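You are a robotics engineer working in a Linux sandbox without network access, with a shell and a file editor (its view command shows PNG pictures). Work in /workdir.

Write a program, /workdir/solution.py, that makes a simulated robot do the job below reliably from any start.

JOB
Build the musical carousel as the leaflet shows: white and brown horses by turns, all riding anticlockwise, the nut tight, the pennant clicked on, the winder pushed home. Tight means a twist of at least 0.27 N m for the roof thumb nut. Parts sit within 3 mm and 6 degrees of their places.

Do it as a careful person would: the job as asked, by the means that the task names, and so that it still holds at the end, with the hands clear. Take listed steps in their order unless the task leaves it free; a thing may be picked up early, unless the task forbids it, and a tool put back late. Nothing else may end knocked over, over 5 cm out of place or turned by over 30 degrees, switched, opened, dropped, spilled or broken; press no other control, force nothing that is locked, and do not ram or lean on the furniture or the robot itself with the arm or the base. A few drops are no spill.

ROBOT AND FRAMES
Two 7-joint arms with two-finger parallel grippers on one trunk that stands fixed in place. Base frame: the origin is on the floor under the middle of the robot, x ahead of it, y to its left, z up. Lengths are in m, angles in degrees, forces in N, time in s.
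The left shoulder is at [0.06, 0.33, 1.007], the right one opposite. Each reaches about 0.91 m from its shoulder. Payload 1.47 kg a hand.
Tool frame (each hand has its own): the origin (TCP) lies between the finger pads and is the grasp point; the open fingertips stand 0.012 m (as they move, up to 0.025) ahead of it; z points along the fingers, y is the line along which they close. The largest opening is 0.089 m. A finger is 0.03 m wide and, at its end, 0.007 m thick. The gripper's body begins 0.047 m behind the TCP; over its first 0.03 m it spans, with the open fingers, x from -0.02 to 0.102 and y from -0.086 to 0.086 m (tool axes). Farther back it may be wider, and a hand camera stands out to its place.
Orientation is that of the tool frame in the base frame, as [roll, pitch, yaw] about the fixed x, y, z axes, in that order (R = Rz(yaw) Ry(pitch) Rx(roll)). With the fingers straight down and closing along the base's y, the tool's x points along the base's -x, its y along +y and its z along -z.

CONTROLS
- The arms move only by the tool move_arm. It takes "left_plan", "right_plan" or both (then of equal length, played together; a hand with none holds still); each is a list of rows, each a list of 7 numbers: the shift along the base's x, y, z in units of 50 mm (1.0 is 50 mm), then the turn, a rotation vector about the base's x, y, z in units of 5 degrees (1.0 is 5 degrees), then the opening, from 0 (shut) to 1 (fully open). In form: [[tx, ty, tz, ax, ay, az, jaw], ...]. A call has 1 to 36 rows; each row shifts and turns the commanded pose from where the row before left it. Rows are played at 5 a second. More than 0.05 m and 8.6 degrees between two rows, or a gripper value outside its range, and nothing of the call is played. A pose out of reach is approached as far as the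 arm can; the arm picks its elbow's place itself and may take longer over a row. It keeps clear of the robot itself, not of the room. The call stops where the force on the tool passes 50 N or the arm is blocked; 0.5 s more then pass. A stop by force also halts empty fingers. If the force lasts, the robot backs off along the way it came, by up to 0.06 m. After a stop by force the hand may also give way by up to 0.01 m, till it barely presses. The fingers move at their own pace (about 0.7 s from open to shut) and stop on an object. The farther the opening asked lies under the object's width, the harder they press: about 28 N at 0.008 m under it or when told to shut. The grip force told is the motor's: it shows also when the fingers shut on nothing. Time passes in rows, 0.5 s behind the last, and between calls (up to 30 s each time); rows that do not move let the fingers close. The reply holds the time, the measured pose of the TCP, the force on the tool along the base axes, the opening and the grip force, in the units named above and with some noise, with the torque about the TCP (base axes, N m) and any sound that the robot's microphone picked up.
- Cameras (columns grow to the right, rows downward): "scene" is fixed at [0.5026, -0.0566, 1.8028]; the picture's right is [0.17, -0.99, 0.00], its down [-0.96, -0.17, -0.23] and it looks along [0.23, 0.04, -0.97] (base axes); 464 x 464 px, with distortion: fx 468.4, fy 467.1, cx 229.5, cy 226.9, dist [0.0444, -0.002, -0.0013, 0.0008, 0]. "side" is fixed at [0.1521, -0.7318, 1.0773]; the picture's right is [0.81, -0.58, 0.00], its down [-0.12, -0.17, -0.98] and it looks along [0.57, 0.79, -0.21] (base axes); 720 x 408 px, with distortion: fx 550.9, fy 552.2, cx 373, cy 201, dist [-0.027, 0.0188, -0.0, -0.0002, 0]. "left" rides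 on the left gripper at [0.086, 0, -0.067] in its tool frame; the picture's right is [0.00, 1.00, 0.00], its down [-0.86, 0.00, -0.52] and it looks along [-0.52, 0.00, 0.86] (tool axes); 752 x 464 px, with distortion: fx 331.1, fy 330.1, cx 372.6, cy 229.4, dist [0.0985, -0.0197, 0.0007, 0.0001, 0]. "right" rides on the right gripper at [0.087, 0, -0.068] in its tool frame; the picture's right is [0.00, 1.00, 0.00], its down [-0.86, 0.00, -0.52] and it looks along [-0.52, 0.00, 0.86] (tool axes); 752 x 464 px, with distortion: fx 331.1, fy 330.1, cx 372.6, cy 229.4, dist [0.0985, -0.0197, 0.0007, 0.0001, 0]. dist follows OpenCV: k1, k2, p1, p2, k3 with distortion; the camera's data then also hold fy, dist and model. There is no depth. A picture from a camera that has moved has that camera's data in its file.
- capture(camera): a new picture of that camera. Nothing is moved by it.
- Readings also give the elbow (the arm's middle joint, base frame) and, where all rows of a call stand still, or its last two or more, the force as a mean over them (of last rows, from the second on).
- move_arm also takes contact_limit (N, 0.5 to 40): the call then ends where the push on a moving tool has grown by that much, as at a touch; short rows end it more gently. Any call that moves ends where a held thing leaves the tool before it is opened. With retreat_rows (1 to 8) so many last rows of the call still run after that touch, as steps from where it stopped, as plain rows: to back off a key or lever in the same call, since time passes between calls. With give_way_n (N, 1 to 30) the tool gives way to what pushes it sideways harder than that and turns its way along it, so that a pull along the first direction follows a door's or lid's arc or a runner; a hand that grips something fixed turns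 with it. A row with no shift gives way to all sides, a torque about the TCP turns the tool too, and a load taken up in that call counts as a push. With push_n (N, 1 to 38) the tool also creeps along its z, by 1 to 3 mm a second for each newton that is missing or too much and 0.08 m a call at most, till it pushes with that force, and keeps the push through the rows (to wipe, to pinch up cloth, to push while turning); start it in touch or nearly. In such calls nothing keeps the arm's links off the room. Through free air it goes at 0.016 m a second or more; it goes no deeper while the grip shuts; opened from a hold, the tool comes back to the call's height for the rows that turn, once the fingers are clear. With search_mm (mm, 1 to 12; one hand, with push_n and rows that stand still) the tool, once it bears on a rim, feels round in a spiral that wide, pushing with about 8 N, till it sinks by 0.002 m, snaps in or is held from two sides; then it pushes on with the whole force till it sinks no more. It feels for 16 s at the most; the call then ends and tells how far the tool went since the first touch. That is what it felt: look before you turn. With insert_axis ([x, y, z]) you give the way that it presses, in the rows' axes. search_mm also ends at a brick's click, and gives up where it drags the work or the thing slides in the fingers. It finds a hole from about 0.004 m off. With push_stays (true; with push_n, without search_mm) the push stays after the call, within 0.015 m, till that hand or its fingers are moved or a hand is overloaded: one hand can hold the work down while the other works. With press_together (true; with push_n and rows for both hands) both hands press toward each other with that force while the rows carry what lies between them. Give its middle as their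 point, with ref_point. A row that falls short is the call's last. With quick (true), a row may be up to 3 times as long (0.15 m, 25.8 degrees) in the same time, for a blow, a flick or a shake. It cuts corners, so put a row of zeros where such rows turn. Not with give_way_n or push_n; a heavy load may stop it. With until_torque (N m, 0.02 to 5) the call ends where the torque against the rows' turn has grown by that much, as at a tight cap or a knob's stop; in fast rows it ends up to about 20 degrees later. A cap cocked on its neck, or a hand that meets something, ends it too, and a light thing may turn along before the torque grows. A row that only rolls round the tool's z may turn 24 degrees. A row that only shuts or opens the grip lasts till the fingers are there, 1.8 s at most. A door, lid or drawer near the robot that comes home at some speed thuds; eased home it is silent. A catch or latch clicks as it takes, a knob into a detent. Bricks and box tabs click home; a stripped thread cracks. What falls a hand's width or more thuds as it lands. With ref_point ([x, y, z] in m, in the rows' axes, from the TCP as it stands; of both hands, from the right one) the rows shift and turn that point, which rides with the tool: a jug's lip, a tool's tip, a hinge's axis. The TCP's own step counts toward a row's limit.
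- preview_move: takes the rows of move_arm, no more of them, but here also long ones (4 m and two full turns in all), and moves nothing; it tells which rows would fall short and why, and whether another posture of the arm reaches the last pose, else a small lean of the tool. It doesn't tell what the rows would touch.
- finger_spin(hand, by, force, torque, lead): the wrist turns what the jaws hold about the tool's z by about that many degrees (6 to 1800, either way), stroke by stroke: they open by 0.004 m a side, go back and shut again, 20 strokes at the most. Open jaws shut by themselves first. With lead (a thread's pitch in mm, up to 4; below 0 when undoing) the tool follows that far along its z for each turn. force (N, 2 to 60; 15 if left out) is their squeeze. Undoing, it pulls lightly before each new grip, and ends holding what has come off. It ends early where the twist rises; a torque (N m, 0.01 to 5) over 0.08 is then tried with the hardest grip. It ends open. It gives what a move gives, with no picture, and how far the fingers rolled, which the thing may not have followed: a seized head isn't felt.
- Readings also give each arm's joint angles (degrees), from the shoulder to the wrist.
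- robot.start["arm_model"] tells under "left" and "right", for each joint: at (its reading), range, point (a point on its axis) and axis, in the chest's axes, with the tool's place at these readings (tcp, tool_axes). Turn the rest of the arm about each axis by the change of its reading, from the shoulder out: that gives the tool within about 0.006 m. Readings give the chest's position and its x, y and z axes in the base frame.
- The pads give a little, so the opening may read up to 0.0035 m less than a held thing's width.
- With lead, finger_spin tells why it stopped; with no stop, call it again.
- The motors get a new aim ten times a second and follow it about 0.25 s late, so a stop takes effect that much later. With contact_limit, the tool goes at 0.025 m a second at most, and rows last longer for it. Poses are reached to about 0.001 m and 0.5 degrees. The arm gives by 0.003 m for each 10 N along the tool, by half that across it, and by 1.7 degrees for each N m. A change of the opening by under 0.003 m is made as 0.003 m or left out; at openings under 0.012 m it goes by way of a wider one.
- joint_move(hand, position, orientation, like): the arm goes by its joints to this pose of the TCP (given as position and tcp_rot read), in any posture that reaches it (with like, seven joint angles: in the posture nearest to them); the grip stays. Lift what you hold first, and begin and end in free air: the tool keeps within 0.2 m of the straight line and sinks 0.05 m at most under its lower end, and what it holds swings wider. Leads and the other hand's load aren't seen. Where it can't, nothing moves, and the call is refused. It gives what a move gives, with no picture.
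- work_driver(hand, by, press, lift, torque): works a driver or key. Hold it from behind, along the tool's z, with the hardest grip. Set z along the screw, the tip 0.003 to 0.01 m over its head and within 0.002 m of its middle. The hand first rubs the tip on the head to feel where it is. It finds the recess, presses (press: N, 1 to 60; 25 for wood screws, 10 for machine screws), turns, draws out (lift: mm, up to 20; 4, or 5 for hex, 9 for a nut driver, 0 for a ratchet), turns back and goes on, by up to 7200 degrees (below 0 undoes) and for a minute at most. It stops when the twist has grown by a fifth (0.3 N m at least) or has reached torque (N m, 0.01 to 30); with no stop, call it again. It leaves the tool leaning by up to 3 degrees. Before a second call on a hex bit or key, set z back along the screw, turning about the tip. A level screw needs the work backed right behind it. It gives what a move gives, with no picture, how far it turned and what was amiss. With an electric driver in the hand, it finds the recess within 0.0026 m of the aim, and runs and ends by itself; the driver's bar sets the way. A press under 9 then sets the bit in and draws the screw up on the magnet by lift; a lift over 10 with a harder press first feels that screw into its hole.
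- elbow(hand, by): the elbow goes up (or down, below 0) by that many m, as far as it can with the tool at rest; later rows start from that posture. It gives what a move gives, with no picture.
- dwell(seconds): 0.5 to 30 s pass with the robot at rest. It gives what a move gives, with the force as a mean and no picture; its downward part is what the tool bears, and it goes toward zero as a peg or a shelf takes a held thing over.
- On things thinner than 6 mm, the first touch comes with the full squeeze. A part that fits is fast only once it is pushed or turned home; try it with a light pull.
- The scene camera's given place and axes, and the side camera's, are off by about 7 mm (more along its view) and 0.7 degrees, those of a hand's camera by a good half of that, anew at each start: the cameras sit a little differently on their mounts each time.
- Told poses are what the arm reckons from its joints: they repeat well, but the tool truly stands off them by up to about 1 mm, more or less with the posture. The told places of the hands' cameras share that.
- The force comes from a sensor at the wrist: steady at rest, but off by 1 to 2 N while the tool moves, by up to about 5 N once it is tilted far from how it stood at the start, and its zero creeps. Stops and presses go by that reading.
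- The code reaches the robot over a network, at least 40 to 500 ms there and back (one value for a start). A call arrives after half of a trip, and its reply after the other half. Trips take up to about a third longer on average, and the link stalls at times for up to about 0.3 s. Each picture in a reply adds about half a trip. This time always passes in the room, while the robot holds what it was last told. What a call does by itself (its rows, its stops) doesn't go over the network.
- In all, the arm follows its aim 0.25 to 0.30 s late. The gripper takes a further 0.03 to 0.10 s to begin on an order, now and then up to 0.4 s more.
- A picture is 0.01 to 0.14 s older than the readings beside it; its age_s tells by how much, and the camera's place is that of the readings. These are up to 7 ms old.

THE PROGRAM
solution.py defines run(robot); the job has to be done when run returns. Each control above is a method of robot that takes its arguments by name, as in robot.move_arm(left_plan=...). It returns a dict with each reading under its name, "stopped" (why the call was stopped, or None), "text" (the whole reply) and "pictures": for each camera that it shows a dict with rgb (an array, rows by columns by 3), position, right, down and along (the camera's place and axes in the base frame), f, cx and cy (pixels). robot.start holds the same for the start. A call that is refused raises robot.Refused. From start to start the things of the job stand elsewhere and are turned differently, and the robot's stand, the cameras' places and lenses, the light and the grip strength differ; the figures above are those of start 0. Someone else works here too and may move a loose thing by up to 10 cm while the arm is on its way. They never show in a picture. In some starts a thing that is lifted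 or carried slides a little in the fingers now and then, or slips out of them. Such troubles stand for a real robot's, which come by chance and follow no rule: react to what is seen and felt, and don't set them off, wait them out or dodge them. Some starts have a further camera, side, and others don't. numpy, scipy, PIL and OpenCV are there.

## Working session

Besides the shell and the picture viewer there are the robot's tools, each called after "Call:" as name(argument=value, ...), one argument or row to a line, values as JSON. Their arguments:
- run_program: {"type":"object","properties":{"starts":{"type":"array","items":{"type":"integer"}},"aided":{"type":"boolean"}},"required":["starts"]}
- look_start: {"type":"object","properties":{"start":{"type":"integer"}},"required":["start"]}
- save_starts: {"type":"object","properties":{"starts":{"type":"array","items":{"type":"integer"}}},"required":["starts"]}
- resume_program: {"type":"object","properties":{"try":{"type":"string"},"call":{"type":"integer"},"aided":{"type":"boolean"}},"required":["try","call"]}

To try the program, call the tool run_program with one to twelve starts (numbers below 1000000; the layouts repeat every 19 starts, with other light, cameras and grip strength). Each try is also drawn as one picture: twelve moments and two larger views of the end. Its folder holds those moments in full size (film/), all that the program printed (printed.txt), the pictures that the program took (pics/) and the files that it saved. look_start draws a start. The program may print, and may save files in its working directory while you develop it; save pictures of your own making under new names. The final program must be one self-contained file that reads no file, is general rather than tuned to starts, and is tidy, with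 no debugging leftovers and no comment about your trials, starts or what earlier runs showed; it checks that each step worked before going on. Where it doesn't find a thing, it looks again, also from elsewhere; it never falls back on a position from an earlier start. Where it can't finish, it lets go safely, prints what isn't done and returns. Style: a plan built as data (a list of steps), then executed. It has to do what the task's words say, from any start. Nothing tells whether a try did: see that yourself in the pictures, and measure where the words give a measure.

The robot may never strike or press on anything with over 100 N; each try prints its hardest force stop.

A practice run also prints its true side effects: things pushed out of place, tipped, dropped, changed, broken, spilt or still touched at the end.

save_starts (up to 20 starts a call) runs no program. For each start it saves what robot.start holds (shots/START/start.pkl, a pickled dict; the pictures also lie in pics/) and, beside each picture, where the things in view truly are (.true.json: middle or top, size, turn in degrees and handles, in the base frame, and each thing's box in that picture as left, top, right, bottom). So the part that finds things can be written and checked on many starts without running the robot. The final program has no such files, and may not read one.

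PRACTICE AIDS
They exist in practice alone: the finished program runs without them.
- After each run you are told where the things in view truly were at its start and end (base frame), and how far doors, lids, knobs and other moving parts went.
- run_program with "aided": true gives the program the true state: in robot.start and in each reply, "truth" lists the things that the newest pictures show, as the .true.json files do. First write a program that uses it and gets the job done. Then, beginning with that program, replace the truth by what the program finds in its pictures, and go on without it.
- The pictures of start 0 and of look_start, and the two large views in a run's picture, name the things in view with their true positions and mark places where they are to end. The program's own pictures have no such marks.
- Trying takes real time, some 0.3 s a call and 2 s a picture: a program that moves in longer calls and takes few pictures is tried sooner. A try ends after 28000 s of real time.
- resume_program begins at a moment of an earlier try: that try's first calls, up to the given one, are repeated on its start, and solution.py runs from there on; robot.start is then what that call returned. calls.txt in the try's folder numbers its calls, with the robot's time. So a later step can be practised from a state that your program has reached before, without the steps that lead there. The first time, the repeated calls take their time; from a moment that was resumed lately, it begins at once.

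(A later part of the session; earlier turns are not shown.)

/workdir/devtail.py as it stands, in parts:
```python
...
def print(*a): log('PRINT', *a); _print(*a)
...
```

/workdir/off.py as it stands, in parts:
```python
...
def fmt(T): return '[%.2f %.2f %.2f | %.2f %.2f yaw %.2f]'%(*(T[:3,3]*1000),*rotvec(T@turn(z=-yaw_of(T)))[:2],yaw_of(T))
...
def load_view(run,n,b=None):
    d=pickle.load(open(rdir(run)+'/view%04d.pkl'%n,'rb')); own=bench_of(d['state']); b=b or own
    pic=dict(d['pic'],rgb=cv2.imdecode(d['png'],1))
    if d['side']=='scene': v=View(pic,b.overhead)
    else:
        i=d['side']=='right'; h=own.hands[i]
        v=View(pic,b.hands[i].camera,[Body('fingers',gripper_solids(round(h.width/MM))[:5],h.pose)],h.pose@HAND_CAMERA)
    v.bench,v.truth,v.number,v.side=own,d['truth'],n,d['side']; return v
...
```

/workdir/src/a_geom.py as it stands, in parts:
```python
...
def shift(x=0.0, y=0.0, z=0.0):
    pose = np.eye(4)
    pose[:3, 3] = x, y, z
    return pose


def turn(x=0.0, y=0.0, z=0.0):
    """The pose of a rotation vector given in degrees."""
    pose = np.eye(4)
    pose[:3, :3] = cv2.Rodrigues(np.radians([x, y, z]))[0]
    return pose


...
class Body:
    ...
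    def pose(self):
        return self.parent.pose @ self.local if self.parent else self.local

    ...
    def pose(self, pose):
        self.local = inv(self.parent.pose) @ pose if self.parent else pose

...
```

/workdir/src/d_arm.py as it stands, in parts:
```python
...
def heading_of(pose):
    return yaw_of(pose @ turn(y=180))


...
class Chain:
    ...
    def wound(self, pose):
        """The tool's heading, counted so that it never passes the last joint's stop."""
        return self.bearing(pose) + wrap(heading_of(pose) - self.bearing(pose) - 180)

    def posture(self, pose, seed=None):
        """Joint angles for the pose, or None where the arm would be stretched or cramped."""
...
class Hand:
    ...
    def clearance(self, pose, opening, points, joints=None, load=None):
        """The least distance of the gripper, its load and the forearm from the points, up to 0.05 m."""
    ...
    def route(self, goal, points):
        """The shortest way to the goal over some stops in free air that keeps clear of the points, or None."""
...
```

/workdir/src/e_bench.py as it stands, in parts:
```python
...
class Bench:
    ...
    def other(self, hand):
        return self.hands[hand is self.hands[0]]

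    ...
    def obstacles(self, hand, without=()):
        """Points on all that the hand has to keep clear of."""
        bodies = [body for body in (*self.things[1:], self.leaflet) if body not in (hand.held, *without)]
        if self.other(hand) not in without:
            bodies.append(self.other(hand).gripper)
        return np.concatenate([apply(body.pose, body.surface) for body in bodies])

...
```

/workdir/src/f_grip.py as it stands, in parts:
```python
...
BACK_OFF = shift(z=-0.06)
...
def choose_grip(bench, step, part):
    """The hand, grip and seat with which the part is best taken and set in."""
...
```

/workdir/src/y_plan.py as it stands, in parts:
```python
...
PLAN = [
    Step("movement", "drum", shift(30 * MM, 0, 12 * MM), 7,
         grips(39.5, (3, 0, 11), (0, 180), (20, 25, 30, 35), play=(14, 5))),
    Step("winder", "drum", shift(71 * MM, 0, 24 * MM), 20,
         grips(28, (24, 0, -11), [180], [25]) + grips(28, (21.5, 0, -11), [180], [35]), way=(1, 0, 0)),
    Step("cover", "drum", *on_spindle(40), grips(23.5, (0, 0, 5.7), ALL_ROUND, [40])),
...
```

```bash
cd /workdir && cat src/e_bench.py src/f_grip.py src/g_steps.py src/y_plan.py && cat exp/m1.py devtail.py
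```

```text
# ---------------------------------------------------------------- the workbench

# What each hand looks at first: how far out and back on the board, heading, tilt and distance.
SURVEY = [(0.2, -0.04, 90, -10, 0.26), (0.2, -0.02, 20, 5, 0.28), (0.13, -0.02, -90, 0, 0.3),
          (0.05, -0.03, -55, 25, 0.3), (0.19, -0.05, -165, -22, 0.31)]


class Bench:
    """The two hands, and the board with the parts as far as they have been found."""

    def __init__(self, robot):
        self.robot, self.hands = robot, [Hand(robot, side) for side in ("left", "right")]
        self.overhead, self.parts = Camera(), kit()
        self.board, self.leaflet, self.stands = Body("board", BOARD), Body("leaflet", LEAFLET, spacing=0.03), []

    @property
    def things(self):
        return [body for body in (self.board, *self.stands, *self.parts.values()) if body.pose is not None]

    def other(self, hand):
        return self.hands[hand is self.hands[0]]

    # ------------------------------------------------------------ getting about

    def obstacles(self, hand, without=()):
        """Points on all that the hand has to keep clear of."""
        bodies = [body for body in (*self.things[1:], self.leaflet) if body not in (hand.held, *without)]
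        if self.other(hand) not in without:
            bodies.append(self.other(hand).gripper)
        return np.concatenate([apply(body.pose, body.surface) for body in bodies])

    def travel(self, hand, goal):
        poses = hand.route(goal, self.obstacles(hand))
        if poses is None:
            raise Trouble(f"the {hand.side} hand has no free way")
        if hand.move(*poses, pause=1):
            raise Trouble(f"the {hand.side} hand was stopped on its way")

    def park(self, hand):
        if norm(hand.pose[:3, 3] - hand.rest[:3, 3]) > 0.02:
            self.travel(hand, hand.rest)

    def watch(self, hand, point, across=None):
        """Brings a free hand to where its camera sees the point, best at right angles to a heading."""
        points, hiding = self.obstacles(hand), self.things + [self.other(hand).gripper]
        choices = []
        for heading, tilt, distance in product(range(0, 360, 15), (15, 30, 45), (0.2, 0.24, 0.28)):
            pose = looking_at(point, heading, tilt, distance)
            askew = 0 if across is None else np.cos(np.radians(heading - across)) ** 2
            swing = abs(hand.chain.wound(pose) - hand.chain.wound(hand.pose)) / 360
            choices.append((2 * askew + 5 * distance + abs(tilt - 30) / 100 + swing / 2, pose))
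        for _, pose in sorted(choices, key=lambda choice: choice[0]):
            eye = (pose @ HAND_CAMERA)[:3, 3]
            if headroom(pose, hand.opening) < 0.03 or hand.clearance(pose, hand.opening, points) < 0.03:
                continue
            if cast(hiding, eye, unit(point - eye)[None])[0][0] > norm(point - eye) - 0.03:
                poses = hand.chain.posture(pose) is not None and hand.route(pose, points)
                if poses and not hand.move(*poses, pause=1):
                    return True
        return False

    # ------------------------------------------------------------ finding things

    def look(self, hand, frees=(), reaches=(6, 3, 2)):
        """Takes a picture, and from the things in it learns where the hand truly is."""
        view = hand.look()
        view.fingers.append(self.other(hand).gripper)
        held = [each.held for each in self.hands if each.held]
        fit([view], [thing for thing in self.things if thing not in held], [Free(view, 1, 0.1), *frees],
            held, reaches, density=6)
        hand.error = view.pose @ inv(view.told @ hand.camera.mount)
        view.fingers[0].pose = hand.pose
        return view

    def look_down(self):
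        return View(self.robot.capture(camera="scene")["pictures"]["scene"], self.overhead)

    def overviews(self):
        """Pictures of the whole table: from above, then from each hand held high."""
        yield self.look_down()
        for hand in self.hands:
            hand.swing(looking_at((0.75, 0.05 * hand.outward, FELT_HEIGHT), 180, -20, 0.52))
            view = hand.look()
            hand.swing(hand.rest)
            yield view

    def find_board(self):
        for view in self.overviews():
            for self.board.pose in list(felt_patches(view)):
                learn_felt([view], [self.board])
                fit([view], [self.board], [Free(self.board, 10, (0, 0, 3))])
                self.leaflet.pose = self.board.pose
                if agreement([view], self.board, []) > 0.5 and self.locate(self.parts["drum"], [view]):
                    return view
        raise Trouble("the board with the drum is not to be seen")

    def locate(self, part, views):
        """Searches the pictures for a loose part; tells whether it was found."""
        part.pose = None
        others, yaws = self.things, np.arange(0, max(part.period, 1), 15.0)
        x, y = np.meshgrid(*[np.arange(-half, half, 2.5 * MM) for half in FELT_SIZE / 2 + 0.03])
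        places = apply(self.board.pose, np.stack([x, y, 0 * x], axis=-1)) * [1, 1, 0] + FELT_HEIGHT * UP
        search = Search(views, others[1:] + [self.leaflet])
        guesses = [guess for lie in part.lies for guess in search.guesses(part, lie, places, yaws)]
        best, best_pose = 0.45, None
        for support, part.pose in guesses:
            if support > max(0.2, *[0.75 * guess[0] for guess in guesses]):
                showing = best_views(views, part)
                fit(showing, [part], [part.standing_free()], others, (8, 5, 3), density=6)
                if part.period:
                    part.pose = search.best_turned(part)
                fit(showing, [part], [part.standing_free()], others, (5, 3, 2), density=6)
                score = agreement(showing, part, others)
                if score > best:
                    best, best_pose = score, part.pose
        part.pose = best_pose
        return best_pose is not None

    def tour(self):
        """Pictures of the board from both hands, which stay well above whatever may stand on it."""
        drum = self.parts["drum"]
        x, y = np.meshgrid(*np.linspace(-FELT_SIZE / 2, FELT_SIZE / 2, 30).T)
        unknown = np.r_[apply(self.board.pose, np.c_[x.ravel(), y.ravel(), np.full(x.size, 0.1)]),
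                        apply(drum.pose, Lathe([(45, 100, ANY), (45, 215, ANY), (0, 215)]).surface(0.01))]
        views = []
        for hand in self.hands:
            for out, back, heading, tilt, distance in SURVEY:
                point = apply(self.board.pose, (-hand.outward * out, back, 0))
                point[2] = FELT_HEIGHT
                poses = hand.route(looking_at(point, hand.outward * heading, tilt, distance),
                                   np.r_[unknown, self.obstacles(hand)])
                if poses and not hand.move(*poses, pause=1):
                    views.append(hand.look())
            hand.move(*hand.route(hand.rest, unknown))
        return views

    def calibrate(self, views, reaches):
        """Fits the cameras' mounts together with all that has been found."""
        found = [part for part in self.parts.values() if part.pose is not None]
        frees = [Free(hand.camera, 6, 0.6) for hand in self.hands] + [Free(self.overhead, 20, 1.5)]
        frees += [Free(self.board, (6, 6, 1), (0, 0, 1))] + [part.standing_free() for part in found]
        fit(views, [self.board, *found], frees, self.stands, reaches, density=7)
        learn_felt(views, self.things)

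    def survey(self):
        for hand in self.hands:
            hand.swing(hand.rest)
        overview, views = self.find_board(), self.tour()
        learn_felt(views, self.things)
        drum = self.parts["drum"]
        rough = drum.pose[:3, 3]
        nearest_first = sorted(views, key=lambda view: -unit(rough - view.eye) @ view.pose[:3, 2])
        if not any(self.locate(drum, [view]) for view in nearest_first):
            raise Trouble("the hands' cameras don't show the drum")
        correction = shift(*(drum.pose[:3, 3] - rough)[:2], FELT_HEIGHT - self.board.pose[2, 3])
        self.board.pose = self.leaflet.pose = correction @ self.board.pose
        if overview.camera is self.overhead:
            self.overhead.mount = inv(overview.told) @ correction @ overview.told
        self.calibrate(views + [overview], (16, 11, 7, 4))
        for part in self.parts.values():
            if self.locate(part, views) and part.stand:
                place = shift(*part.pose[:2, 3], self.board.pose[2, 3]) @ turn(z=yaw_of(part.pose))
                self.stands.append(Body("stand", part.stand, place))
        self.calibrate(views + [overview], (4, 2))

# ---------------------------------------------------------------- choosing a grip

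ALL_ROUND = range(0, 360, 10)
BACK_OFF = shift(z=-0.06)


@dataclass
class Grip:
    """The tool's pose in the part's frame, the part's width there, and the openings to take and leave it."""
    tool: np.ndarray
    width: float
    wide: float
    loose: float


def grips(width, corner, headings, tilts, inset=0, play=(16, 8)):
    """Grips whose lowest finger corner lies `inset` short of the point `corner`; all in mm."""
    to_tool = shift(-15 * MM, 0, -fingertips(width * MM))
    return [Grip(shift(*np.array(corner) * MM) @ turn(z=heading) @ shift(-inset * MM) @ leaning(0, tilt) @ to_tool,
                 width * MM, (width + play[0]) * MM, (width + play[1]) * MM)
            for tilt in tilts for heading in headings]


def awkwardness(hand, stations, limit):
    """How near the arm comes to its limits and to obstacles at these (pose, opening, points)."""
    total = 0
    for pose, opening, points in stations:
        joints = hand.chain.posture(pose)
        if joints is None or headroom(pose, opening) < 1 * MM:
            return np.inf
        total += 0.5 * strain(joints) ** 6 + 3 * MM / max(hand.clearance(pose, opening, points, joints), 1e-6)
        if total > limit:
            return np.inf
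    return total


def choose_grip(bench, step, part):
    """The hand, grip and seat with which the part is best taken and set in."""
    best, choice = 8.0, None
    for hand in bench.hands:
        points = bench.obstacles(hand, without=[part, bench.other(hand)])
        for grip, seat in product(step.grips, step.seats(bench, part)):
            take, leave = part.pose @ grip.tool, seat @ grip.tool
            cost = abs(hand.chain.wound(take) - hand.chain.wound(leave)) / 600
            cost += 0.5 * max(0, -hand.outward * part.pose[1, 3])
            cost += awkwardness(hand, [(leave, grip.loose, points), (take, grip.wide, points),
                                       (step.before(seat) @ grip.tool, grip.width, points),
                                       (leave @ BACK_OFF, grip.loose, points),
                                       (take @ BACK_OFF, grip.wide, points)], best - cost)
            if cost < best:
                best, choice = cost, (hand, grip, seat)
    if choice is None:
        raise Trouble(f"no hand can take the {part.name} and set it in")
    return choice

# ---------------------------------------------------------------- the steps

@dataclass
class Step:
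    """Sets a part into its seat, a pose in the base's frame, over the last `depth` mm against `way`."""
    part: str
    base: str
    seat: np.ndarray
    depth: float
    grips: list
    way: tuple = (0, 0, 1)

    def seats(self, bench, part):
        """The seat, turned in the ways that make no difference to the part."""
        seat = bench.parts[self.base].pose @ self.seat
        if not part.period:
            return [seat @ turn(z=yaw_of(part.pose) - yaw_of(seat) + yaw) for yaw in (0, -40, 40)]
        return [seat @ turn(z=yaw) for yaw in range(0, 360, part.period)]

    def before(self, seat, gap=6):
        """The part's pose `gap` mm short of where it begins to go in."""
        return seat @ shift(*np.array(self.way) * (self.depth + gap) * MM)


SQUEEZE = 9 * MM


def take(bench, hand, part, grip):
    """Looks at the part from near, grips it and lifts it."""
    bench.park(bench.other(hand))
    hand.opening = max(grip.wide, 0.05)
    bench.travel(hand, part.pose @ grip.tool @ BACK_OFF)
    was = part.pose
    view = bench.look(hand, [part.standing_free(0.5)])
    log("TAKE", part.name, fmt(inv(was) @ part.pose), "err", fmt(inv(hand.told) @ hand.pose), round(agreement([view], part, bench.things), 2))
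    hand.opening = grip.wide
    hand.move(part.pose @ grip.tool @ shift(z=-0.035), pace=0.01)
    if hand.move(part.pose @ grip.tool, pace=0.005, contact_limit=5):
        raise Trouble(f"the fingers met something beside the {part.name}")
    hand.settle(part.pose @ grip.tool)
    hand.jaws(grip.width - SQUEEZE)
    off = inv(hand.pose) @ part.pose @ grip.tool
    hand.held, part.parent = part, hand
    part.local = shift(off[0, 3], 0, off[2, 3]) @ turn(y=rotvec(off)[1]) @ inv(grip.tool)
    hand.move(shift(z=0.025) @ hand.pose, pace=0.008)


def line_up(bench, hand, step, seat):
    part, base, watcher = hand.held, bench.parts[step.base], bench.other(hand)
    hover = step.before(base.pose @ seat)
    bench.travel(hand, hand.bringing(hover))
    was, base_was = part.local, base.pose
    views = [bench.look(hand, [base.standing_free(0.5)])]
    log("err", fmt(inv(hand.told) @ hand.pose), "base", fmt(inv(base_was) @ base.pose))
    if bench.watch(watcher, hover[:3, 3], heading_of(hand.pose)):
        views.append(bench.look(watcher, [base.standing_free(0.5)]))
        log("err", fmt(inv(watcher.told) @ watcher.pose), "base", fmt(inv(base_was) @ base.pose))
    for some, k in ((views[:1], 8), (views, 8), (views[:1], 1), (views, 1)):
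        part.local = was
        fit(some, [part], [Free(part, (0.5 * k, 0.3, 0.5 * k), (0.5, 0.7 * k, 0.5), inv(was) @ shift(0.008, 0, 0.015))], bench.things)
        log("LINE", len(some), k, fmt(inv(was) @ part.local), [round(float(agreement([v], part, bench.things)), 2) for v in views])
    hand.settle(hand.bringing(step.before(base.pose @ seat, 3)))
    return base.pose @ seat


def release(bench, hand, grip, base):
    part, hand.held = hand.held, None
    part.attach(base)
    hand.jaws(grip.loose)
    hand.move(hand.pose @ BACK_OFF, pace=0.015, pause=2)

# ---------------------------------------------------------------- the plan

def on_spindle(height):
    return shift(z=height * MM), SPINDLE_TOP / MM - height


def in_socket(angle):
    """A horse's seat: seen from above, it heads anticlockwise round the platform."""
    return turn(z=angle) @ shift(SOCKET_RADIUS, 0, 4 * MM) @ turn(z=90), 12.3


BY_KNOB = grips(11.8, (0, 0, 76), ALL_ROUND, (20, 30, 40), inset=3)
PLAN = [
    Step("movement", "drum", shift(30 * MM, 0, 12 * MM), 7,
         grips(39.5, (3, 0, 11), (0, 180), (20, 25, 30, 35), play=(14, 5))),
    Step("winder", "drum", shift(71 * MM, 0, 24 * MM), 20,
         grips(28, (24, 0, -11), [180], [25]) + grips(28, (21.5, 0, -11), [180], [35]), way=(1, 0, 0)),
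    Step("cover", "drum", *on_spindle(40), grips(23.5, (0, 0, 5.7), ALL_ROUND, [40])),
    Step("platform", "drum", *on_spindle(55), grips(23.5, (0, 0, 6.5), ALL_ROUND, [40])),
    Step("first brown horse", "platform", *in_socket(90), BY_KNOB),
    Step("first white horse", "platform", *in_socket(180), BY_KNOB),
    Step("second white horse", "platform", *in_socket(0), BY_KNOB),
    Step("second brown horse", "platform", *in_socket(270), BY_KNOB),
    Step("column", "drum", *on_spindle(73), grips(25.5, (0, 0, 68), ALL_ROUND, (30, 35, 40), inset=1)),
    Step("roof", "drum", *on_spindle(159), grips(23.5, (0, 0, 27), ALL_ROUND, (30, 40), inset=1)),
    Step("nut", "drum", *on_spindle(199), grips(23.6, (0, 0, 2), ALL_ROUND, [25], inset=2)),
    Step("pennant", "drum", shift(z=215 * MM), 8, grips(12.8, (0, 0, 3), (0, 180), (25, 35), inset=2)),
]
@guarded
def run(robot):
    b = Bench(begin(robot))
    st = PLAN[1]; p = b.parts[st.part]; base = b.parts[st.base]
    b.parts['movement'].local = PLAN[0].seat
    b.look(b.hands[1], [base.standing_free(5)], (16, 10, 6, 3, 2)); log(fmt(base.pose))
    h, g, seat = choose_grip(b, st, p); o = b.other(h)
    take(b, h, p, g); checkpoint('taken')
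    seat = line_up(b, h, st, inv(base.pose) @ seat); checkpoint('lined'); truth('winder', 'l drum')
    o.opening = 0.04
    back = base.pose @ shift(-np.sqrt(65.6**2 - 20**2) * MM - 0.5 * MM, 0, 24 * MM) @ leaning(0, 20) @ shift(0.015, 0, -fingertips(0.04))
    b.travel(o, base.pose @ shift(-0.02, 0, 0.01) @ inv(base.pose) @ back); b.look(o, [base.standing_free(0.5)])
    o.move(back, pace=0.004, contact_limit=3)
    h.move(h.bringing(seat), pace=0.002, contact_limit=6)
    log('at', fmt(inv(seat) @ p.pose)); b.robot.dwell(seconds=0.5)
    b.look(h, [base.standing_free(2)]); truth('winder', 'l drum', 'movement'); checkpoint('in')
    log('rel', fmt(inv(base.pose) @ p.pose))
    for i in range(8):
        d = -base.pose[:3, 0] * 1.0 / 50
        r = b.robot.move_arm(right_plan=[[*d, 0, 0, 0, h.opening / WIDEST]] + [[0] * 6 + [h.opening / WIDEST]] * 2, left_plan=[[*-d, 0, 0, 0, o.opening / WIDEST]] + [[0] * 6 + [o.opening / WIDEST]] * 2)
        h.take_in(r); o.take_in(r)
        if r['stopped'] or norm(h.read('force')) > 36: break
    b.look(h, [base.standing_free(2)]); truth('winder', 'l drum', 'movement'); log('rel', fmt(inv(base.pose) @ p.pose)); checkpoint('pressed')

# ======================================================================= DEV ONLY
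import pickle, sys, time, base64, zlib, traceback
np.set_printoptions(precision=2, suppress=True, linewidth=200)
def fmt(T): return '[%.2f %.2f %.2f | %.2f %.2f yaw %.2f]' % (*(T[:3, 3] * 1000), *rotvec(T @ turn(z=-yaw_of(T)))[:2], yaw_of(T))
class Spy:
    def __init__(s, robot, calls=0):
        s.robot, s.start, s.Refused, s.calls, s.truth = robot, dict(robot.start), robot.Refused, calls, {}; s.last = s.start
    def __getattr__(s, name):
        if name.startswith('__'): raise AttributeError(name)
        def call(**k):
            try: r = getattr(s.robot, name)(**k)
            except s.Refused as e:
                log('   REFUSED', name, e); raise
            s.calls += 1
            if name == 'capture':
                log('  #%d capture %s' % (s.calls, k['camera']))
                if 'truth' in r: s.truth = r['truth']
                return r
            if name == 'preview_move':
                log('  #%d preview %s' % (s.calls, r['text'])); return r
            s.last = r
            hs = [h for h in ('left', 'right') if h + '_plan' in k or k.get('hand') == h] or ['left', 'right']
            opt = {a: (np.round(b, 3).tolist() if not isinstance(b, (str, bool)) else b) for a, b in k.items() if not a.endswith('_plan') and a not in ('like', 'position', 'orientation', 'hand')}
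            for h in hs:
                log('  #%d %s %s n%d %s t%.0f p%s r%s F%s%s T%s w%.1f g%.0f q%s%s' % (s.calls, name[:5], h[0], len(k.get(h + '_plan', [])), opt or '', r['time'], np.array(r[h + '_position']) * 1000, np.array(r[h + '_tcp_rot']), np.array(r[h + '_force']),
                    ' M%s' % np.array(r[h + '_mean force']) if h + '_mean force' in r else '', np.array(r[h + '_ft_torque']), r[h + '_width'] * 1000, r[h + '_grip_force'], np.array(r[h + '_joint angles']).round().astype(int), ' STOP ' + str(r['stopped']).split('; the commanded pose now lies')[0].replace('the force on the tool changed by as much as was asked', 'touch') if r['stopped'] else ''))
            for l in r['text'].split('\n'):
                if not l.startswith(('time', 'left_', 'right_', 'chest', 'truth')) and 'joints allow' not in l and l.strip() and l.strip() not in str(r['stopped']): log('       |', l)
            return r
        return call
_LOG = None
def log(*a):
    global _LOG
    if _LOG is None: _LOG = open('log.txt', 'w')
    _LOG.write(' '.join(' '.join(str(x).split()) if isinstance(x, np.ndarray) else str(x) for x in a).replace('[ ', '[').replace('  ', ' ').replace('  ', ' ') + '\n'); _LOG.flush()
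_print = print
def print(*a): log('PRINT', *a); _print(*a)
DEV = {}
_view_init = View.__init__
def _vi(self, picture, camera, fingers=(), told=None):
    _view_init(self, picture, camera, fingers, told)
    b = DEV.get('bench'); self.number = DEV['spy'].calls
    if b is None: return
    side = next((h.side for h in b.hands if h.camera is camera), 'scene')
    pic = {k: v for k, v in picture.items() if k != 'rgb'}
    pickle.dump(dict(pic=pic, png=cv2.imencode('.png', np.asarray(picture['rgb'], np.uint8))[1], side=side, state=state_of(b), truth=DEV['spy'].truth), open('view%04d.pkl' % self.number, 'wb'))
View.__init__ = _vi
_bench_init = Bench.__init__
def _bi(self, robot):
    _bench_init(self, robot); DEV['bench'] = self
    if RESUME: restore(self, RESUME)
Bench.__init__ = _bi
def plain(o): return {k: v for k, v in vars(o).items() if isinstance(v, (np.ndarray, float, int, bool, str, type(None), np.floating, np.bool_)) and k not in ('surface', 'stand', 'period', 'rest', 'held')}
def state_of(b):
    return dict(calls=DEV['spy'].calls, model={k: DEV['spy'].start[k] for k in ('arm_model', 'chest position', 'chest axes')},
                readings={k: v for k, v in DEV['spy'].last.items() if k not in ('pictures', 'truth', 'arm_model')},
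                board=b.board.pose, overhead=vars(b.overhead).copy(), parts={n: dict(plain(p), parent=p.parent and getattr(p.parent, 'name', None) or p.parent and p.parent.side) for n, p in b.parts.items()},
                stands=[(s.name, s.solids is HOLDER, s.pose) for s in b.stands], bench=plain(b),
                hands=[dict(camera=vars(h.camera).copy(), plain=plain(h), held=h.held and h.held.name) for h in b.hands])
def restore(b, st):
    b.board.pose = b.leaflet.pose = st['board']; vars(b.overhead).update(st['overhead']); vars(b).update(st['bench'])
    for n, p in st['parts'].items():
        p = dict(p)
        if 'pose' in p: p['local'] = p.pop('pose')
        vars(b.parts[n]).update(p); b.parts[n].parent = {**b.parts, 'left': b.hands[0], 'right': b.hands[1], None: None}[p.get('parent')]
    b.stands = [Body(n, HOLDER if k else REST, p) for n, k, p in st['stands']]
    for h, d in zip(b.hands, st['hands']):
        vars(h.camera).update(d['camera']); vars(h).update(d['plain']); h.held = d['held'] and b.parts[d['held']]
def checkpoint(tag):
    st = state_of(DEV['bench']); st['tag'] = tag
    pickle.dump(st, open('state%04d.pkl' % st['calls'], 'wb')); log('CHECKPOINT', st['calls'], tag, 'cpu %.0f' % time.process_time())
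def begin(robot):
    spy = DEV['spy'] = Spy(robot, RESUME['calls'] if RESUME else 0)
    if RESUME: spy.start = {**RESUME['readings'], **{k: v for k, v in spy.start.items() if v is not None}, **RESUME['model']}; spy.last = spy.start
    return spy
def truth(*words):
    T = DEV['spy'].truth; T = T if isinstance(T, list) else T.get('things', [])
    log('TRUTH', *['%s %s yaw %s tilt %s z%s;' % (x['name'], x['centre'], x['yaw'], x['tilt'], x['foot_top_z']) for x in T if any(w in x['name'] for w in words)])
def guarded(f):
    def run(robot):
        try: f(robot)
        except Exception: log(traceback.format_exc()[-700:]); _print('EXCEPTION')
    return run
```

```bash
cd /workdir && cat src/c_vision.py; cat off.py build.py vw.py lg.sh ed.py
```

```text
# ---------------------------------------------------------------- seeing

# Mean and spread of log green, log red/green and log blue/green, relative to the felt's.
SHADES = {FELT: ((0, 0, 0), (0.3, 0.035, 0.035)), WOOD: ((0.3, 0.29, -0.21), (0.35, 0.05, 0.06)),
          PINK: ((-0.05, 0.57, 0.17), (0.45, 0.12, 0.05)), CREAM: ((0.6, 0.16, -0.01), (0.28, 0.05, 0.05)),
          BLUE: ((0.35, -0.12, 0.23), (0.35, 0.06, 0.05)), BRASS: ((-0.1, 0.34, -0.9), (0.5, 0.12, 0.2)),
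          RED: ((-0.85, 1.05, -0.01), (0.45, 0.22, 0.08)), WHITE: ((0.45, 0.14, 0.04), (0.3, 0.04, 0.045)),
          BROWN: ((-0.4, 0.48, -0.26), (0.35, 0.09, 0.09)), NAVY: ((-0.45, -0.2, 0.55), (0.3, 0.15, 0.13)),
          STEEL: ((0.15, 0.1, 0.08), (0.4, 0.035, 0.035)), SILVER: ((0.6, 0.1, 0.09), (0.4, 0.06, 0.07)),
          HOLE: ((-1.3, 0.3, -0.4), (0.55, 0.5, 0.8))}
SHADE_TABLE = np.array([SHADES.get(colour, ((0, 0, 0), (9, 9, 9))) for colour in range(17)], np.float32)


def likeness(shades, colours):
    """From 0 to 1: how well the shades fit these colours."""
    mean, spread = SHADE_TABLE[colours, 0], SHADE_TABLE[colours, 1]
    return 1 / (1 + ((((shades - mean) / spread) ** 2).sum(axis=-1) / 8) ** 3)


class Camera:
    """What has been learnt about a camera: how it sits on its mount, and its colour cast."""

    def __init__(self):
        self.mount = np.eye(4)
        self.felt = np.log([100.0, 110.0, 100.0])


class View:
    """A picture with the place that it was taken from."""

    def __init__(self, picture, camera, fingers=(), told=None):
        self.camera, self.fingers = camera, list(fingers)
        self.image = np.asarray(picture["rgb"], np.float32)[..., :3]
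        self.focal = np.array([picture["f"], picture.get("fy", picture["f"])])
        self.middle = np.array([picture["cx"], picture["cy"]])
        self.dist = np.array(picture.get("dist", np.zeros(5)), float)
        if told is None:
            axes = np.array([picture["right"], picture["down"], picture["along"]]).T
            told = shift(*picture["position"])
            told[:3, :3] = Rotation.from_matrix(axes).as_matrix()
        self.told, self.jitter = told, np.eye(4)

    @property
    def pose(self):
        return self.told @ self.camera.mount @ self.jitter

    @property
    def eye(self):
        return self.pose[:3, 3]

    def project(self, points):
        local = apply(inv(self.pose), points)
        depth = np.maximum(local[..., 2], 1e-4)
        x, y = np.clip(local[..., 0] / depth, -1.4, 1.4), np.clip(local[..., 1] / depth, -1.1, 1.1)
        k1, k2, p1, p2, k3 = self.dist
        rr = x * x + y * y
        scale = 1 + rr * (k1 + rr * (k2 + rr * k3))
        bent = np.stack([x * scale + 2 * p1 * x * y + p2 * (rr + 2 * x * x),
                         y * scale + p1 * (rr + 2 * y * y) + 2 * p2 * x * y], axis=-1)
        return bent * self.focal + self.middle

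    def rays(self, pixels):
        flat = ((np.asarray(pixels, float) - self.middle) / self.focal).reshape(-1, 1, 2)
        straight = cv2.undistortPoints(flat, np.eye(3), self.dist)[:, 0]
        return unit(np.c_[straight, np.ones(len(straight))] @ self.pose[:3, :3].T)

    def shows(self, pixels, margin=3):
        size = np.array(self.image.shape[1::-1])
        return ((pixels >= margin) & (pixels < size - 1 - margin)).all(axis=-1)

    def shades(self, rgb):
        red, green, blue = np.moveaxis(np.log(rgb + 4) - self.camera.felt, -1, 0)
        return np.stack([green, red - green, np.maximum(blue - green, -1)], axis=-1).astype(np.float32)

    def on_level(self, pixels, height):
        """The points at this height that the pixels show; nan where they look above it."""
        rays = self.rays(pixels)
        reach = (height - self.eye[2]) / np.where(np.abs(rays[:, 2]) < 1e-9, 1e-9, rays[:, 2])
        return self.eye + np.where(reach > 0, reach, np.nan)[:, None] * rays


def sample(image, pixels):
    """The image's values at a grid of pixel positions."""
    return cv2.remap(image, pixels.astype(np.float32), None, cv2.INTER_LINEAR,
                     borderMode=cv2.BORDER_REPLICATE)


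@dataclass
class Outline:
    """Points on a body's visible edges, with the colours to be expected on both sides."""
    view: View
    body: Body
    points: np.ndarray
    normals: np.ndarray
    colours: np.ndarray
    found: np.ndarray = None
    weights: np.ndarray = None

    def misses(self):
        pixels = self.view.project(apply(self.body.pose, self.points))
        return ((self.found - pixels) * self.normals).sum(axis=1)


def outline_of(view, body, others, density=4.0):
    if not view.shows(view.project(apply(body.pose, body.surface[::5]))).any():
        return Outline(view, body, np.zeros((0, 3)), np.zeros((0, 2)), np.zeros((0, 2), int))
    eye = apply(inv(body.pose), view.eye)
    edges = [edge for solid in body.solids
             for edge in solid.edges(eye, density * norm(eye - solid.centre) / view.focal[0])]
    points, directions = (np.concatenate(column) for column in zip(*edges))
    pixels = view.project(apply(body.pose, points))
    ahead = view.project(apply(body.pose, points + 0.1 * MM * directions)) - pixels
    normals = unit(ahead[:, ::-1] * [1, -1])
    keep = view.shows(pixels, 6)
    points, pixels, normals = points[keep], pixels[keep], normals[keep]
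    if not len(points):
        return Outline(view, body, points, normals, np.zeros((0, 2), int))
    probes = pixels[:, None] + np.array([-2.0, -0.35, 0.35, 2.0])[:, None] * normals[:, None]
    scene = [body] + [b for b in others if b is not body] + view.fingers
    depth, colours, owners = (v.reshape(-1, 4) for v in cast(scene, view.eye, view.rays(probes)))
    depth = np.minimum(depth, 9.0)
    distance = norm(points - eye)
    keep = ((np.abs(depth[:, 1:3] - distance[:, None]).min(axis=1) < 0.03 * distance)
            & (depth[:, 1:3].min(axis=1) > 0.97 * distance)
            & (owners[:, 1:3] == 0).any(axis=1) & (colours != HIDDEN).all(axis=1)
            & (colours[:, 0] == colours[:, 1]) & (colours[:, 2] == colours[:, 3])
            & ((colours[:, 1] != colours[:, 2]) | (np.ptp(depth[:, 1:3], axis=1) > 8 * MM)))
    return Outline(view, body, points[keep], normals[keep], colours[keep, 1:3])


def match_edges(outline, reach):
    """Looks for the picture's edge across each point of the outline, within so many pixels."""
    view = outline.view
    pixels = view.project(apply(outline.body.pose, outline.points))
    steps = np.arange(-reach - 3, reach + 3.1, 0.5)
    grid = pixels[:, None] + steps[:, None] * outline.normals[:, None]
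    profiles = sample(view.image, grid)
    slope = 2 * norm(gaussian_filter1d(profiles, 1.2, axis=1, order=1))
    rows, inner = np.arange(len(pixels)), np.arange(6, len(steps) - 6)
    peaks = (slope[:, inner] >= slope[:, inner - 1]) & (slope[:, inner] > slope[:, inner + 1])
    quality = peaks * slope[:, inner] ** 2 / (slope[:, inner] ** 2 + 9.0 ** 2)
    shades = view.shades(gaussian_filter1d(profiles, 1.0, axis=1))
    for side, offset in enumerate((-4, 4)):
        own, other = outline.colours[:, side, None], outline.colours[:, 1 - side, None]
        telling = (own != other) & ~np.isin(other, (ANY, MIRROR, HOLE))
        beside = shades[:, inner + offset]
        quality *= (0.3 + 0.7 * likeness(beside, own)) * (1 - 0.5 * telling * likeness(beside, other))
    choice = (quality * np.exp(-0.5 * (steps[inner] / reach) ** 2)).argmax(axis=1)
    at = inner[choice]
    before, here, after = slope[rows, at - 1], slope[rows, at], slope[rows, at + 1]
    fine = np.clip(0.5 * (after - before) / np.maximum(2 * here - before - after, 1e-6), -0.5, 0.5)
    outline.found = pixels + (steps[at] + 0.5 * fine)[:, None] * outline.normals
    outline.weights = quality[rows, choice]


class Free:
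    """Lets a fit change a pose: a body's, a camera's mount or a view's jitter.

    The spreads (mm and degrees) say how far it may well be off, along and about the
    axes of `about`, a frame given relative to the pose.
    """

    def __init__(self, thing, shifts, turns, about=np.eye(4)):
        self.thing, self.about = thing, about
        self.field = {Camera: "mount", View: "jitter"}.get(type(thing), "local")
        self.spread = np.r_[np.ones(3) * shifts * MM, np.radians(np.ones(3) * turns)]
        self.first, self.change = getattr(thing, self.field), np.zeros(6)

    def move(self, step):
        self.change += step
        change = self.change * self.spread
        motion = shift(*change[:3]) @ turn(*np.degrees(change[3:]))
        setattr(self.thing, self.field, self.first @ self.about @ motion @ inv(self.about))

    def effect(self, outline, places, gradient):
        """How the outline's points move across their edges for each unit of change."""
        if outline.body.rides_on(self.thing):
            frame, sign = self.thing.pose @ self.about, 1
        elif self.thing is outline.view or self.thing is outline.view.camera:
            frame, sign = outline.view.pose @ self.about, -1
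        else:
            return np.zeros((len(places), 6))
        axes = frame[:3, :3] @ turn(*np.degrees(-self.change[3:] * self.spread[3:]))[:3, :3]
        moment = np.cross(places - frame[:3, 3], gradient)
        return sign * np.c_[gradient @ axes, moment @ axes] * self.spread


def fit(views, bodies, frees, others=(), reaches=(8, 5, 3, 2), density=4.0):
    """Moves the free poses till the bodies' outlines lie on the pictures' edges."""
    outlines = []
    for reach in reaches:
        outlines = [outline_of(view, body, [*bodies, *others], density)
                    for view in views for body in bodies]
        outlines = [outline for outline in outlines if len(outline.points)]
        for outline in outlines:
            match_edges(outline, reach)
        for tolerance in (0.7 * reach, 0.4 * reach, 0.25 * reach):
            matrix = np.eye(6 * len(frees))
            pull = -np.concatenate([free.change for free in frees])
            for outline in outlines:
                places = apply(outline.body.pose, outline.points)
                moved = outline.view.project(places[:, None] + 1e-5 * np.eye(3))
                moved -= outline.view.project(places)[:, None]
                gradient = (moved * outline.normals[:, None]).sum(axis=2) / 1e-5
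                effect = np.hstack([free.effect(outline, places, gradient) for free in frees])
                misses = outline.misses()
                doubt = (0.5 ** 2 + (0.2 * MM * norm(gradient)) ** 2) * max(1, len(misses) / 25)
                weights = outline.weights / (1 + (misses / tolerance) ** 2) ** 2 / doubt
                matrix += effect.T @ (effect * weights[:, None])
                pull += effect.T @ (weights * misses)
            for free, step in zip(frees, np.linalg.solve(matrix, pull).reshape(-1, 6)):
                free.move(step)
    return outlines


def agreement(views, body, others):
    """From 0 to 1: how much of the body's outline the pictures show where it should be."""
    marks = [np.zeros(3)]
    for view in views:
        outline = outline_of(view, body, others, 2.5)
        if len(outline.points):
            match_edges(outline, 2)
            marks.append(np.minimum(outline.weights / 0.4, 1) / (1 + (outline.misses() / 1.3) ** 4))
    return np.concatenate(marks).mean()


def best_views(views, body, count=4):
    """The views that show the body's middle from nearest."""
    middle = apply(body.pose, body.surface.mean(axis=0))
    return sorted(views, key=lambda view: norm(view.eye - middle) - view.shows(view.project(middle), 20))[:count]


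def marks_of(body, lie, richness=1):
    """Points of each colour that show when the body lies so; those of the commonest colour first."""
    surface, lying = apply(lie, body.surface), [Body(body.name, body.solids, lie)]
    random, points, colours = np.random.default_rng(0), [], []
    for eye in np.array([(0, 0, 1), (1, 0, 1), (0, 1, 1), (-1, 0, 1), (0, -1, 1)]):
        rays = unit(random.uniform(surface.min(axis=0), surface.max(axis=0), (400 * richness, 3)) - eye)
        depth, colour, _ = cast(lying, eye, rays)
        plain = ~np.isin(colour, (ANY, MIRROR, HOLE))
        points.append(eye + rays[plain] * depth[plain, None])
        colours.append(colour[plain])
    points, colours = np.concatenate(points), np.concatenate(colours)
    counts = np.sqrt(richness * np.bincount(colours)).astype(int)
    chosen = np.concatenate([random.permutation(np.flatnonzero(colours == colour))[:counts[colour]]
                             for colour in np.argsort(-counts)])
    return points[chosen], colours[chosen]


class Search:
    """Looks for a body's colours in those parts of the pictures that the known bodies leave open."""

    def __init__(self, views, known):
        self.maps = []
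        for view in views:
            pixels = np.indices(view.image.shape[1::-1]).T[::4, ::4]
            free = cast(known + view.fingers, view.eye, view.rays(pixels))[2] < 0
            free = cv2.erode(free.reshape(pixels.shape[:2]).astype(np.float32), None)
            self.maps.append((view, view.shades(view.image), free))

    def support(self, points, colours):
        """From 0 to 1, for each row of points: how well the pictures show them in these colours."""
        total, seen = 0, 0.4 * len(colours)
        for view, shades, free in self.maps:
            pixels = view.project(points)
            shown = view.shows(pixels) * sample(free, pixels / 4)
            total += (likeness(sample(shades, pixels), colours) * shown).sum(axis=1)
            seen += shown.sum(axis=1)
        return total / seen

    def scan(self, points, colours, places, yaws):
        """The best support and its yaw for each place."""
        scores = np.array([self.support(places[:, None] + apply(turn(z=yaw), points), colours) for yaw in yaws])
        return scores.max(axis=0), yaws[scores.argmax(axis=0)]

    def guesses(self, body, lie, grid, yaws, count=3):
        """The best supported poses of the body, lying so at one of a grid of places."""
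        points, colours = marks_of(body, lie)
        main = points[colours == colours[0]]
        anchor = main[norm(main - main.mean(axis=0)).argmin()]
        size = np.ptp(points[:, :2], axis=0).min()
        grid = grid[::1 + int(size / 0.08), ::1 + int(size / 0.08)].reshape(-1, 3)
        rough = np.concatenate([self.support(some[:, None] + anchor * UP, colours[:1])
                                for some in np.array_split(grid, 4)])
        places = grid[np.argsort(-rough)[:int(300 + 6000 * size)]]
        scores, turned = self.scan(points - anchor + anchor * UP, colours, places, yaws)
        for _ in range(count):
            best = scores.argmax()
            origin = places[best] - apply(turn(z=turned[best]), anchor - anchor * UP)
            scores[norm(places - places[best]) < max(size, 30 * MM)] = 0
            around = grid[np.argsort(norm(grid - origin))[:80]]
            fine, yaw = self.scan(points, colours, around, yaws)
            yield fine.max(), shift(*around[fine.argmax()]) @ turn(z=yaw[fine.argmax()]) @ lie

    def best_turned(self, body):
        """The body's pose, turned on the spot as the pictures support best."""
        place = shift(*body.pose[:3, 3])
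        points, colours = marks_of(body, inv(place) @ body.pose, richness=10)
        turns = [place @ turn(z=yaw) for yaw in range(0, 360, 2)]
        best = self.support(np.array([apply(turned, points) for turned in turns]), colours).argmax()
        return turns[best] @ inv(place) @ body.pose


def felt_patches(view):
    """The poses of patches of one colour that have the felt's size."""
    cell = 4 * MM
    y, x = np.meshgrid(np.arange(-0.9, 0.9, cell), np.arange(0, 1.3, cell))
    pixels = view.project(np.stack([x, y, np.full_like(x, FELT_HEIGHT)], axis=-1))
    tints = view.shades(cv2.blur(sample(view.image, pixels), (2, 2)))[..., 1:]
    left = view.shows(pixels)
    for _ in range(8):
        values, counts = np.unique((tints[left] / 0.03).round(), axis=0, return_counts=True)
        alike = view.shows(pixels) & (norm(tints - 0.03 * values[counts.argmax()]) < 0.09)
        left &= ~alike
        solid = cv2.morphologyEx(alike.astype(np.uint8), cv2.MORPH_OPEN, np.ones((3, 3)))
        labels = cv2.connectedComponents(solid)[1]
        if labels.any():
            patch = np.argwhere(labels == np.bincount(labels[labels > 0]).argmax())
            (row, column), sides, angle = cv2.minAreaRect(patch.astype(np.float32))
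            if np.allclose(np.sort(sides) * cell, np.sort(FELT_SIZE), atol=0.035):
                yaw = wrap(angle + 90 * (sides[0] < sides[1]) + 90, 180) - 90
                yield shift(row * cell, column * cell - 0.9, FELT_HEIGHT) @ turn(z=yaw)


def learn_felt(views, things):
    """Takes the cameras' colour cast from the felt."""
    for camera in {view.camera for view in views}:
        shown = []
        for view in (view for view in views if view.camera is camera):
            rows, columns = np.indices(view.image.shape[:2])[:, ::6, ::6].reshape(2, -1)
            colours = cast(things + view.fingers, view.eye, view.rays(np.c_[columns, rows]))[1]
            shown.append(view.image[rows, columns][colours == FELT])
        if sum(map(len, shown)) > 50:
            camera.felt = np.log(np.median(np.concatenate(shown), axis=0) + 4)
import os
os.environ['OMP_NUM_THREADS']='1';os.environ['OPENBLAS_NUM_THREADS']='1'
import glob,pickle,json,time,sys
for _f in sorted(glob.glob('/workdir/src/[a-y]_*.py')): exec(compile(open(_f).read(),_f,'exec'))
np.set_printoptions(precision=2,suppress=True,linewidth=200)
def toolpose(d,h):
    T=shift(*d[h+'_position']); T[:3,:3]=Rotation.from_euler('xyz',d[h+'_tcp_rot'],degrees=True).as_matrix(); return T
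def fmt(T): return '[%.2f %.2f %.2f | %.2f %.2f yaw %.2f]'%(*(T[:3,3]*1000),*rotvec(T@turn(z=-yaw_of(T)))[:2],yaw_of(T))
def draw(view,outlines,sc=2,crop=None,rot=True):
    im=cv2.resize(view.image.astype(np.uint8)[:,:,::-1],None,fx=sc,fy=sc,interpolation=cv2.INTER_CUBIC)
    for o in outlines:
        if o.view is not view: continue
        px=view.project(apply(o.body.pose,o.points))
        ok=(np.abs(o.misses())<1)&(o.weights>0.2) if o.found is not None else np.ones(len(px),bool)
        for p,k in zip((px+.5)*sc-.5,ok): cv2.circle(im,(int(round(p[0])),int(round(p[1]))),1 if sc>1 else 0,(0,255,0) if k else (0,0,255),-1)
    if crop is not None:
        x0,y0,x1,y1=[int(c*sc) for c in crop]; im=cv2.copyMakeBorder(im,1000,1000,1000,1000,0)[y0+1000:y1+1000,x0+1000:x1+1000]
    return im[::-1,::-1] if rot else im
def montage(name,ims,cols):
    H=max(i.shape[0] for i in ims);W=max(i.shape[1] for i in ims)
    ims=[cv2.copyMakeBorder(np.ascontiguousarray(i),0,H-i.shape[0],0,W-i.shape[1],0) for i in ims]
    while len(ims)%cols: ims.append(ims[0]*0)
    cv2.imwrite('/workdir/v/'+name+'.png',np.vstack([np.hstack(ims[i:i+cols]) for i in range(0,len(ims),cols)]))
def ortho(v,o,ex,ey,xr,yr,res,grid=5,gam=0.8):
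    xs=np.arange(xr[0],xr[1],res);ys=np.arange(yr[1],yr[0],-res)
    X=np.array(o)+xs[None,:,None]*np.array(ex)*MM+ys[:,None,None]*np.array(ey)*MM
    im=cv2.remap(v.image[:,:,::-1],v.project(X).astype(np.float32),None,cv2.INTER_CUBIC)
    im=(255*(np.clip(im,0,255)/255)**gam).astype(np.uint8); ov=im.copy()
    for g in np.arange(np.ceil(xr[0]/grid),xr[1]/grid)*grid:
        u=int(round((g-xr[0])/res)); cv2.line(ov,(u,0),(u,len(ys)),(255,255,0),1); cv2.putText(im,'%d'%g,(u-8,10),0,0.35,(0,255,0),1)
    for g in np.arange(np.ceil(yr[0]/grid),yr[1]/grid)*grid:
        w=int(round((yr[1]-g)/res)); cv2.line(ov,(0,w),(len(xs),w),(255,255,0),1); cv2.putText(im,'%d'%g,(0,w+3),0,0.35,(0,255,0),1)
    return cv2.addWeighted(im,0.8,ov,0.2,0)
def sideview(v,T,xr,yr,res,grid=5):
    d=T[:3,3]-v.eye; ex=unit(np.cross(d,T[:3,2])); return ortho(v,T[:3,3],ex,T[:3,2],xr,yr,res,grid)
def topview(v,T,z,xr,yr,res,grid=5): return ortho(v,apply(T,[0,0,z*MM]),T[:3,0],T[:3,1],xr,yr,res,grid)
class FakeRobot:
    def __init__(s,start): s.start=start
def _restore(b, st):
    b.board.pose = b.leaflet.pose = st['board']; vars(b.overhead).update(st['overhead']); vars(b).update(st['bench'])
    for n, p in st['parts'].items():
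        p = dict(p)
        if 'pose' in p: p['local'] = p.pop('pose')
        vars(b.parts[n]).update(p); b.parts[n].parent = {**b.parts, 'left': b.hands[0], 'right': b.hands[1], None: None}[p.get('parent')]
    b.stands = [Body(n, HOLDER if k else REST, p) for n, k, p in st['stands']]
    for h, d in zip(b.hands, st['hands']):
        vars(h.camera).update(d['camera']); vars(h).update(d['plain']); h.held = d['held'] and b.parts[d['held']]
def bench_of(st):
    b=Bench(FakeRobot({**st['readings'],**st['model']})); _restore(b,st); return b
def rdir(run):
    r=str(run).split('.'); return glob.glob('/workdir/runs/%03d_'%int(r[0])+('start'+r[1] if len(r)>1 else '*'))[0]
def load_state(run,call=None):
    f=sorted(glob.glob(rdir(run)+'/state*.pkl'))[-1] if call is None else rdir(run)+'/state%04d.pkl'%call
    return bench_of(pickle.load(open(f,'rb')))
def load_view(run,n,b=None):
    d=pickle.load(open(rdir(run)+'/view%04d.pkl'%n,'rb')); own=bench_of(d['state']); b=b or own
    pic=dict(d['pic'],rgb=cv2.imdecode(d['png'],1))
    if d['side']=='scene': v=View(pic,b.overhead)
    else:
        i=d['side']=='right'; h=own.hands[i]
        v=View(pic,b.hands[i].camera,[Body('fingers',gripper_solids(round(h.width/MM))[:5],h.pose)],h.pose@HAND_CAMERA)
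    v.bench,v.truth,v.number,v.side=own,d['truth'],n,d['side']; return v
def view_numbers(run): return [int(f[-8:-4]) for f in sorted(glob.glob(rdir(run)+'/view*.pkl'))]
"""build.py                      -> final solution.py
   build.py EXP [RUN CALL]       -> dev build with exp/EXP.py, optionally resuming from runs/RUN*/stateCALL.pkl"""
import sys,glob,base64,zlib
src=''.join(open(f).read()+'\n' for f in sorted(glob.glob('/workdir/src/*.py'))).rstrip()+'\n'
if len(sys.argv)>1:
    src+=open('/workdir/devtail.py').read()
    if len(sys.argv)>2:
        r=sys.argv[2].split('.'); f=glob.glob('/workdir/runs/%03d_%s/state%04d.pkl'%(int(r[0]),'start'+r[1] if len(r)>1 else '*',int(sys.argv[3])))[0]
        src+='RESUME = pickle.loads(zlib.decompress(base64.b64decode(%r)))\n'%base64.b64encode(zlib.compress(open(f,'rb').read()))
    else: src+='RESUME = None\n'
    src+=open('/workdir/exp/%s.py'%sys.argv[1]).read()
compile(src,'solution.py','exec'); open('/workdir/solution.py','w').write(src); print(src.count('\n'),'lines')
"""vw.py RUN scale cols N[:part[:halfsize]] ...  shows saved views (upright), optionally cropped round a part with its believed outline"""
from off import *
run,sc,cols=sys.argv[1],float(sys.argv[2]),int(sys.argv[3]); ims=[]
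for a in sys.argv[4:]:
    ps=a.split(':'); v=load_view(run,int(ps[0])); b=v.bench; O=[];crop=None
    if len(ps)>1:
        p=[q for n,q in b.parts.items() if n.startswith(ps[1].lstrip('+').replace('_',' '))][0]
        if ps[1][0]=='+': O=[outline_of(v,q,b.things,6) for q in b.things]
        c=v.project(apply(p.pose,p.surface.mean(0))); r=float(ps[2]) if len(ps)>2 else 100
        if r: crop=(c[0]-r,c[1]-r,c[0]+r,c[1]+r)
    ims.append(draw(v,O,sc,crop,v.side!='scene'))
montage('a',ims,cols)
#!/bin/bash
# lg.sh RUN[.START] [from-pattern]: compact log
r=${1%%.*}; s=${1#*.}; [ "$s" = "$1" ] && s='*'
sed -n "/${2:-.}/,\$p" /workdir/runs/$(printf %03d $r)_start$s/log.txt | sed 's/ q\[[^]]*\]//; s/ r\[[^]]*\]//; s/move_ //; s/contact_limit/cl/' | grep -v ' capture ' | cut -c1-${W:-230}
def sub(f,a,b,n=1):
    f=f if '.' in f else __import__('glob').glob('/workdir/src/%s_*.py'%f)[0]
    s=open(f).read(); assert a in s,(f,a); open(f,'w').write(s.replace(a,b) if n==0 else s.replace(a,b,n))
def cut(f,a,b,new):
    f=f if '.' in f else __import__('glob').glob('/workdir/src/%s_*.py'%f)[0]
    s=open(f).read(); i=s.index(a); j=s.index(b,i) if b else len(s); open(f,'w').write(s[:i]+new+s[j:])
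```

```bash
cd /workdir && ./lg.sh 10 | head -30; cat > t9.py <<'E'
from off import *
v=load_view(10,45); b=v.bench
b.parts['drum'].pose=shift(.70009,-.0104,.74845)@turn(z=-92.46)
st=PLAN[1]; p=b.parts[st.part]
h,g,seat=choose_grip(b,st,p)
print(h.side,fmt(h.pose),fmt(b.other(h).pose))
h.opening=0.05
goal=p.pose@g.tool@BACK_OFF
b.other(h).told=b.other(h).rest
pts=b.obstacles(h)
for e in (h.pose,goal):
    j=h.chain.posture(e); print(fmt(e),heading_of(e),j,h.clearance(e,.05,pts),h.clearance(e,.05,pts,j),h.chain.wound(e))
t=time.time(); r=h.route(goal,pts); print(r is None, time.time()-t)
E
python t9.py
```

```text
[700.09 -10.40 748.45 | 0.00 0.00 yaw -92.46]
 #46 l n19 t144 p[499.8 478.9 1030.3] F[0.2 -0.3 -0.1] M[0.06 0.06 0.15] T[0.04 0.02 0. ] w88.9 g0
Traceback (most recent call last):
 File "solution.py", line 1347, in run
 try: f(robot)
   ~^^^^^^^
 File "solution.py", line 1358, in run
 take(b, h, p, g); checkpoint('taken')
 ~~~~^^^^^^^^^^^^
 File "solution.py", line 1197, in take
 bench.travel(hand, part.pose @ grip.tool @ BACK_OFF)
 ~~~~~~~~~~~~^^^^^^^^^^^^^^^^^^^^^^^^^^^^^^^^^^^^^^^^
 File "solution.py", line 978, in travel
 raise Trouble(f"the {hand.side} hand has no free way")
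<run_path>.Trouble: the right hand has no free way

right [693.90 -57.77 848.35 | -155.10 4.32 yaw 88.18] [654.44 47.51 873.75 | 131.41 72.92 yaw -61.61]
[693.90 -57.77 848.35 | -155.10 4.32 yaw 88.18] 88.62772435333238 [16.83 45.16  0.   75.07 29.06 55.13 92.31] 0.017937348028612 0.017937348028612 -91.37227564666762
[657.11 108.80 835.96 | -155.75 -1.20 yaw 92.73] 88.15050611486947 [ 31.07  55.38   0.    60.3   25.8   54.28 109.53] 0.014493985123299725 0.0008106551497583242 -91.84949388513053
True 2.1401429176330566
```

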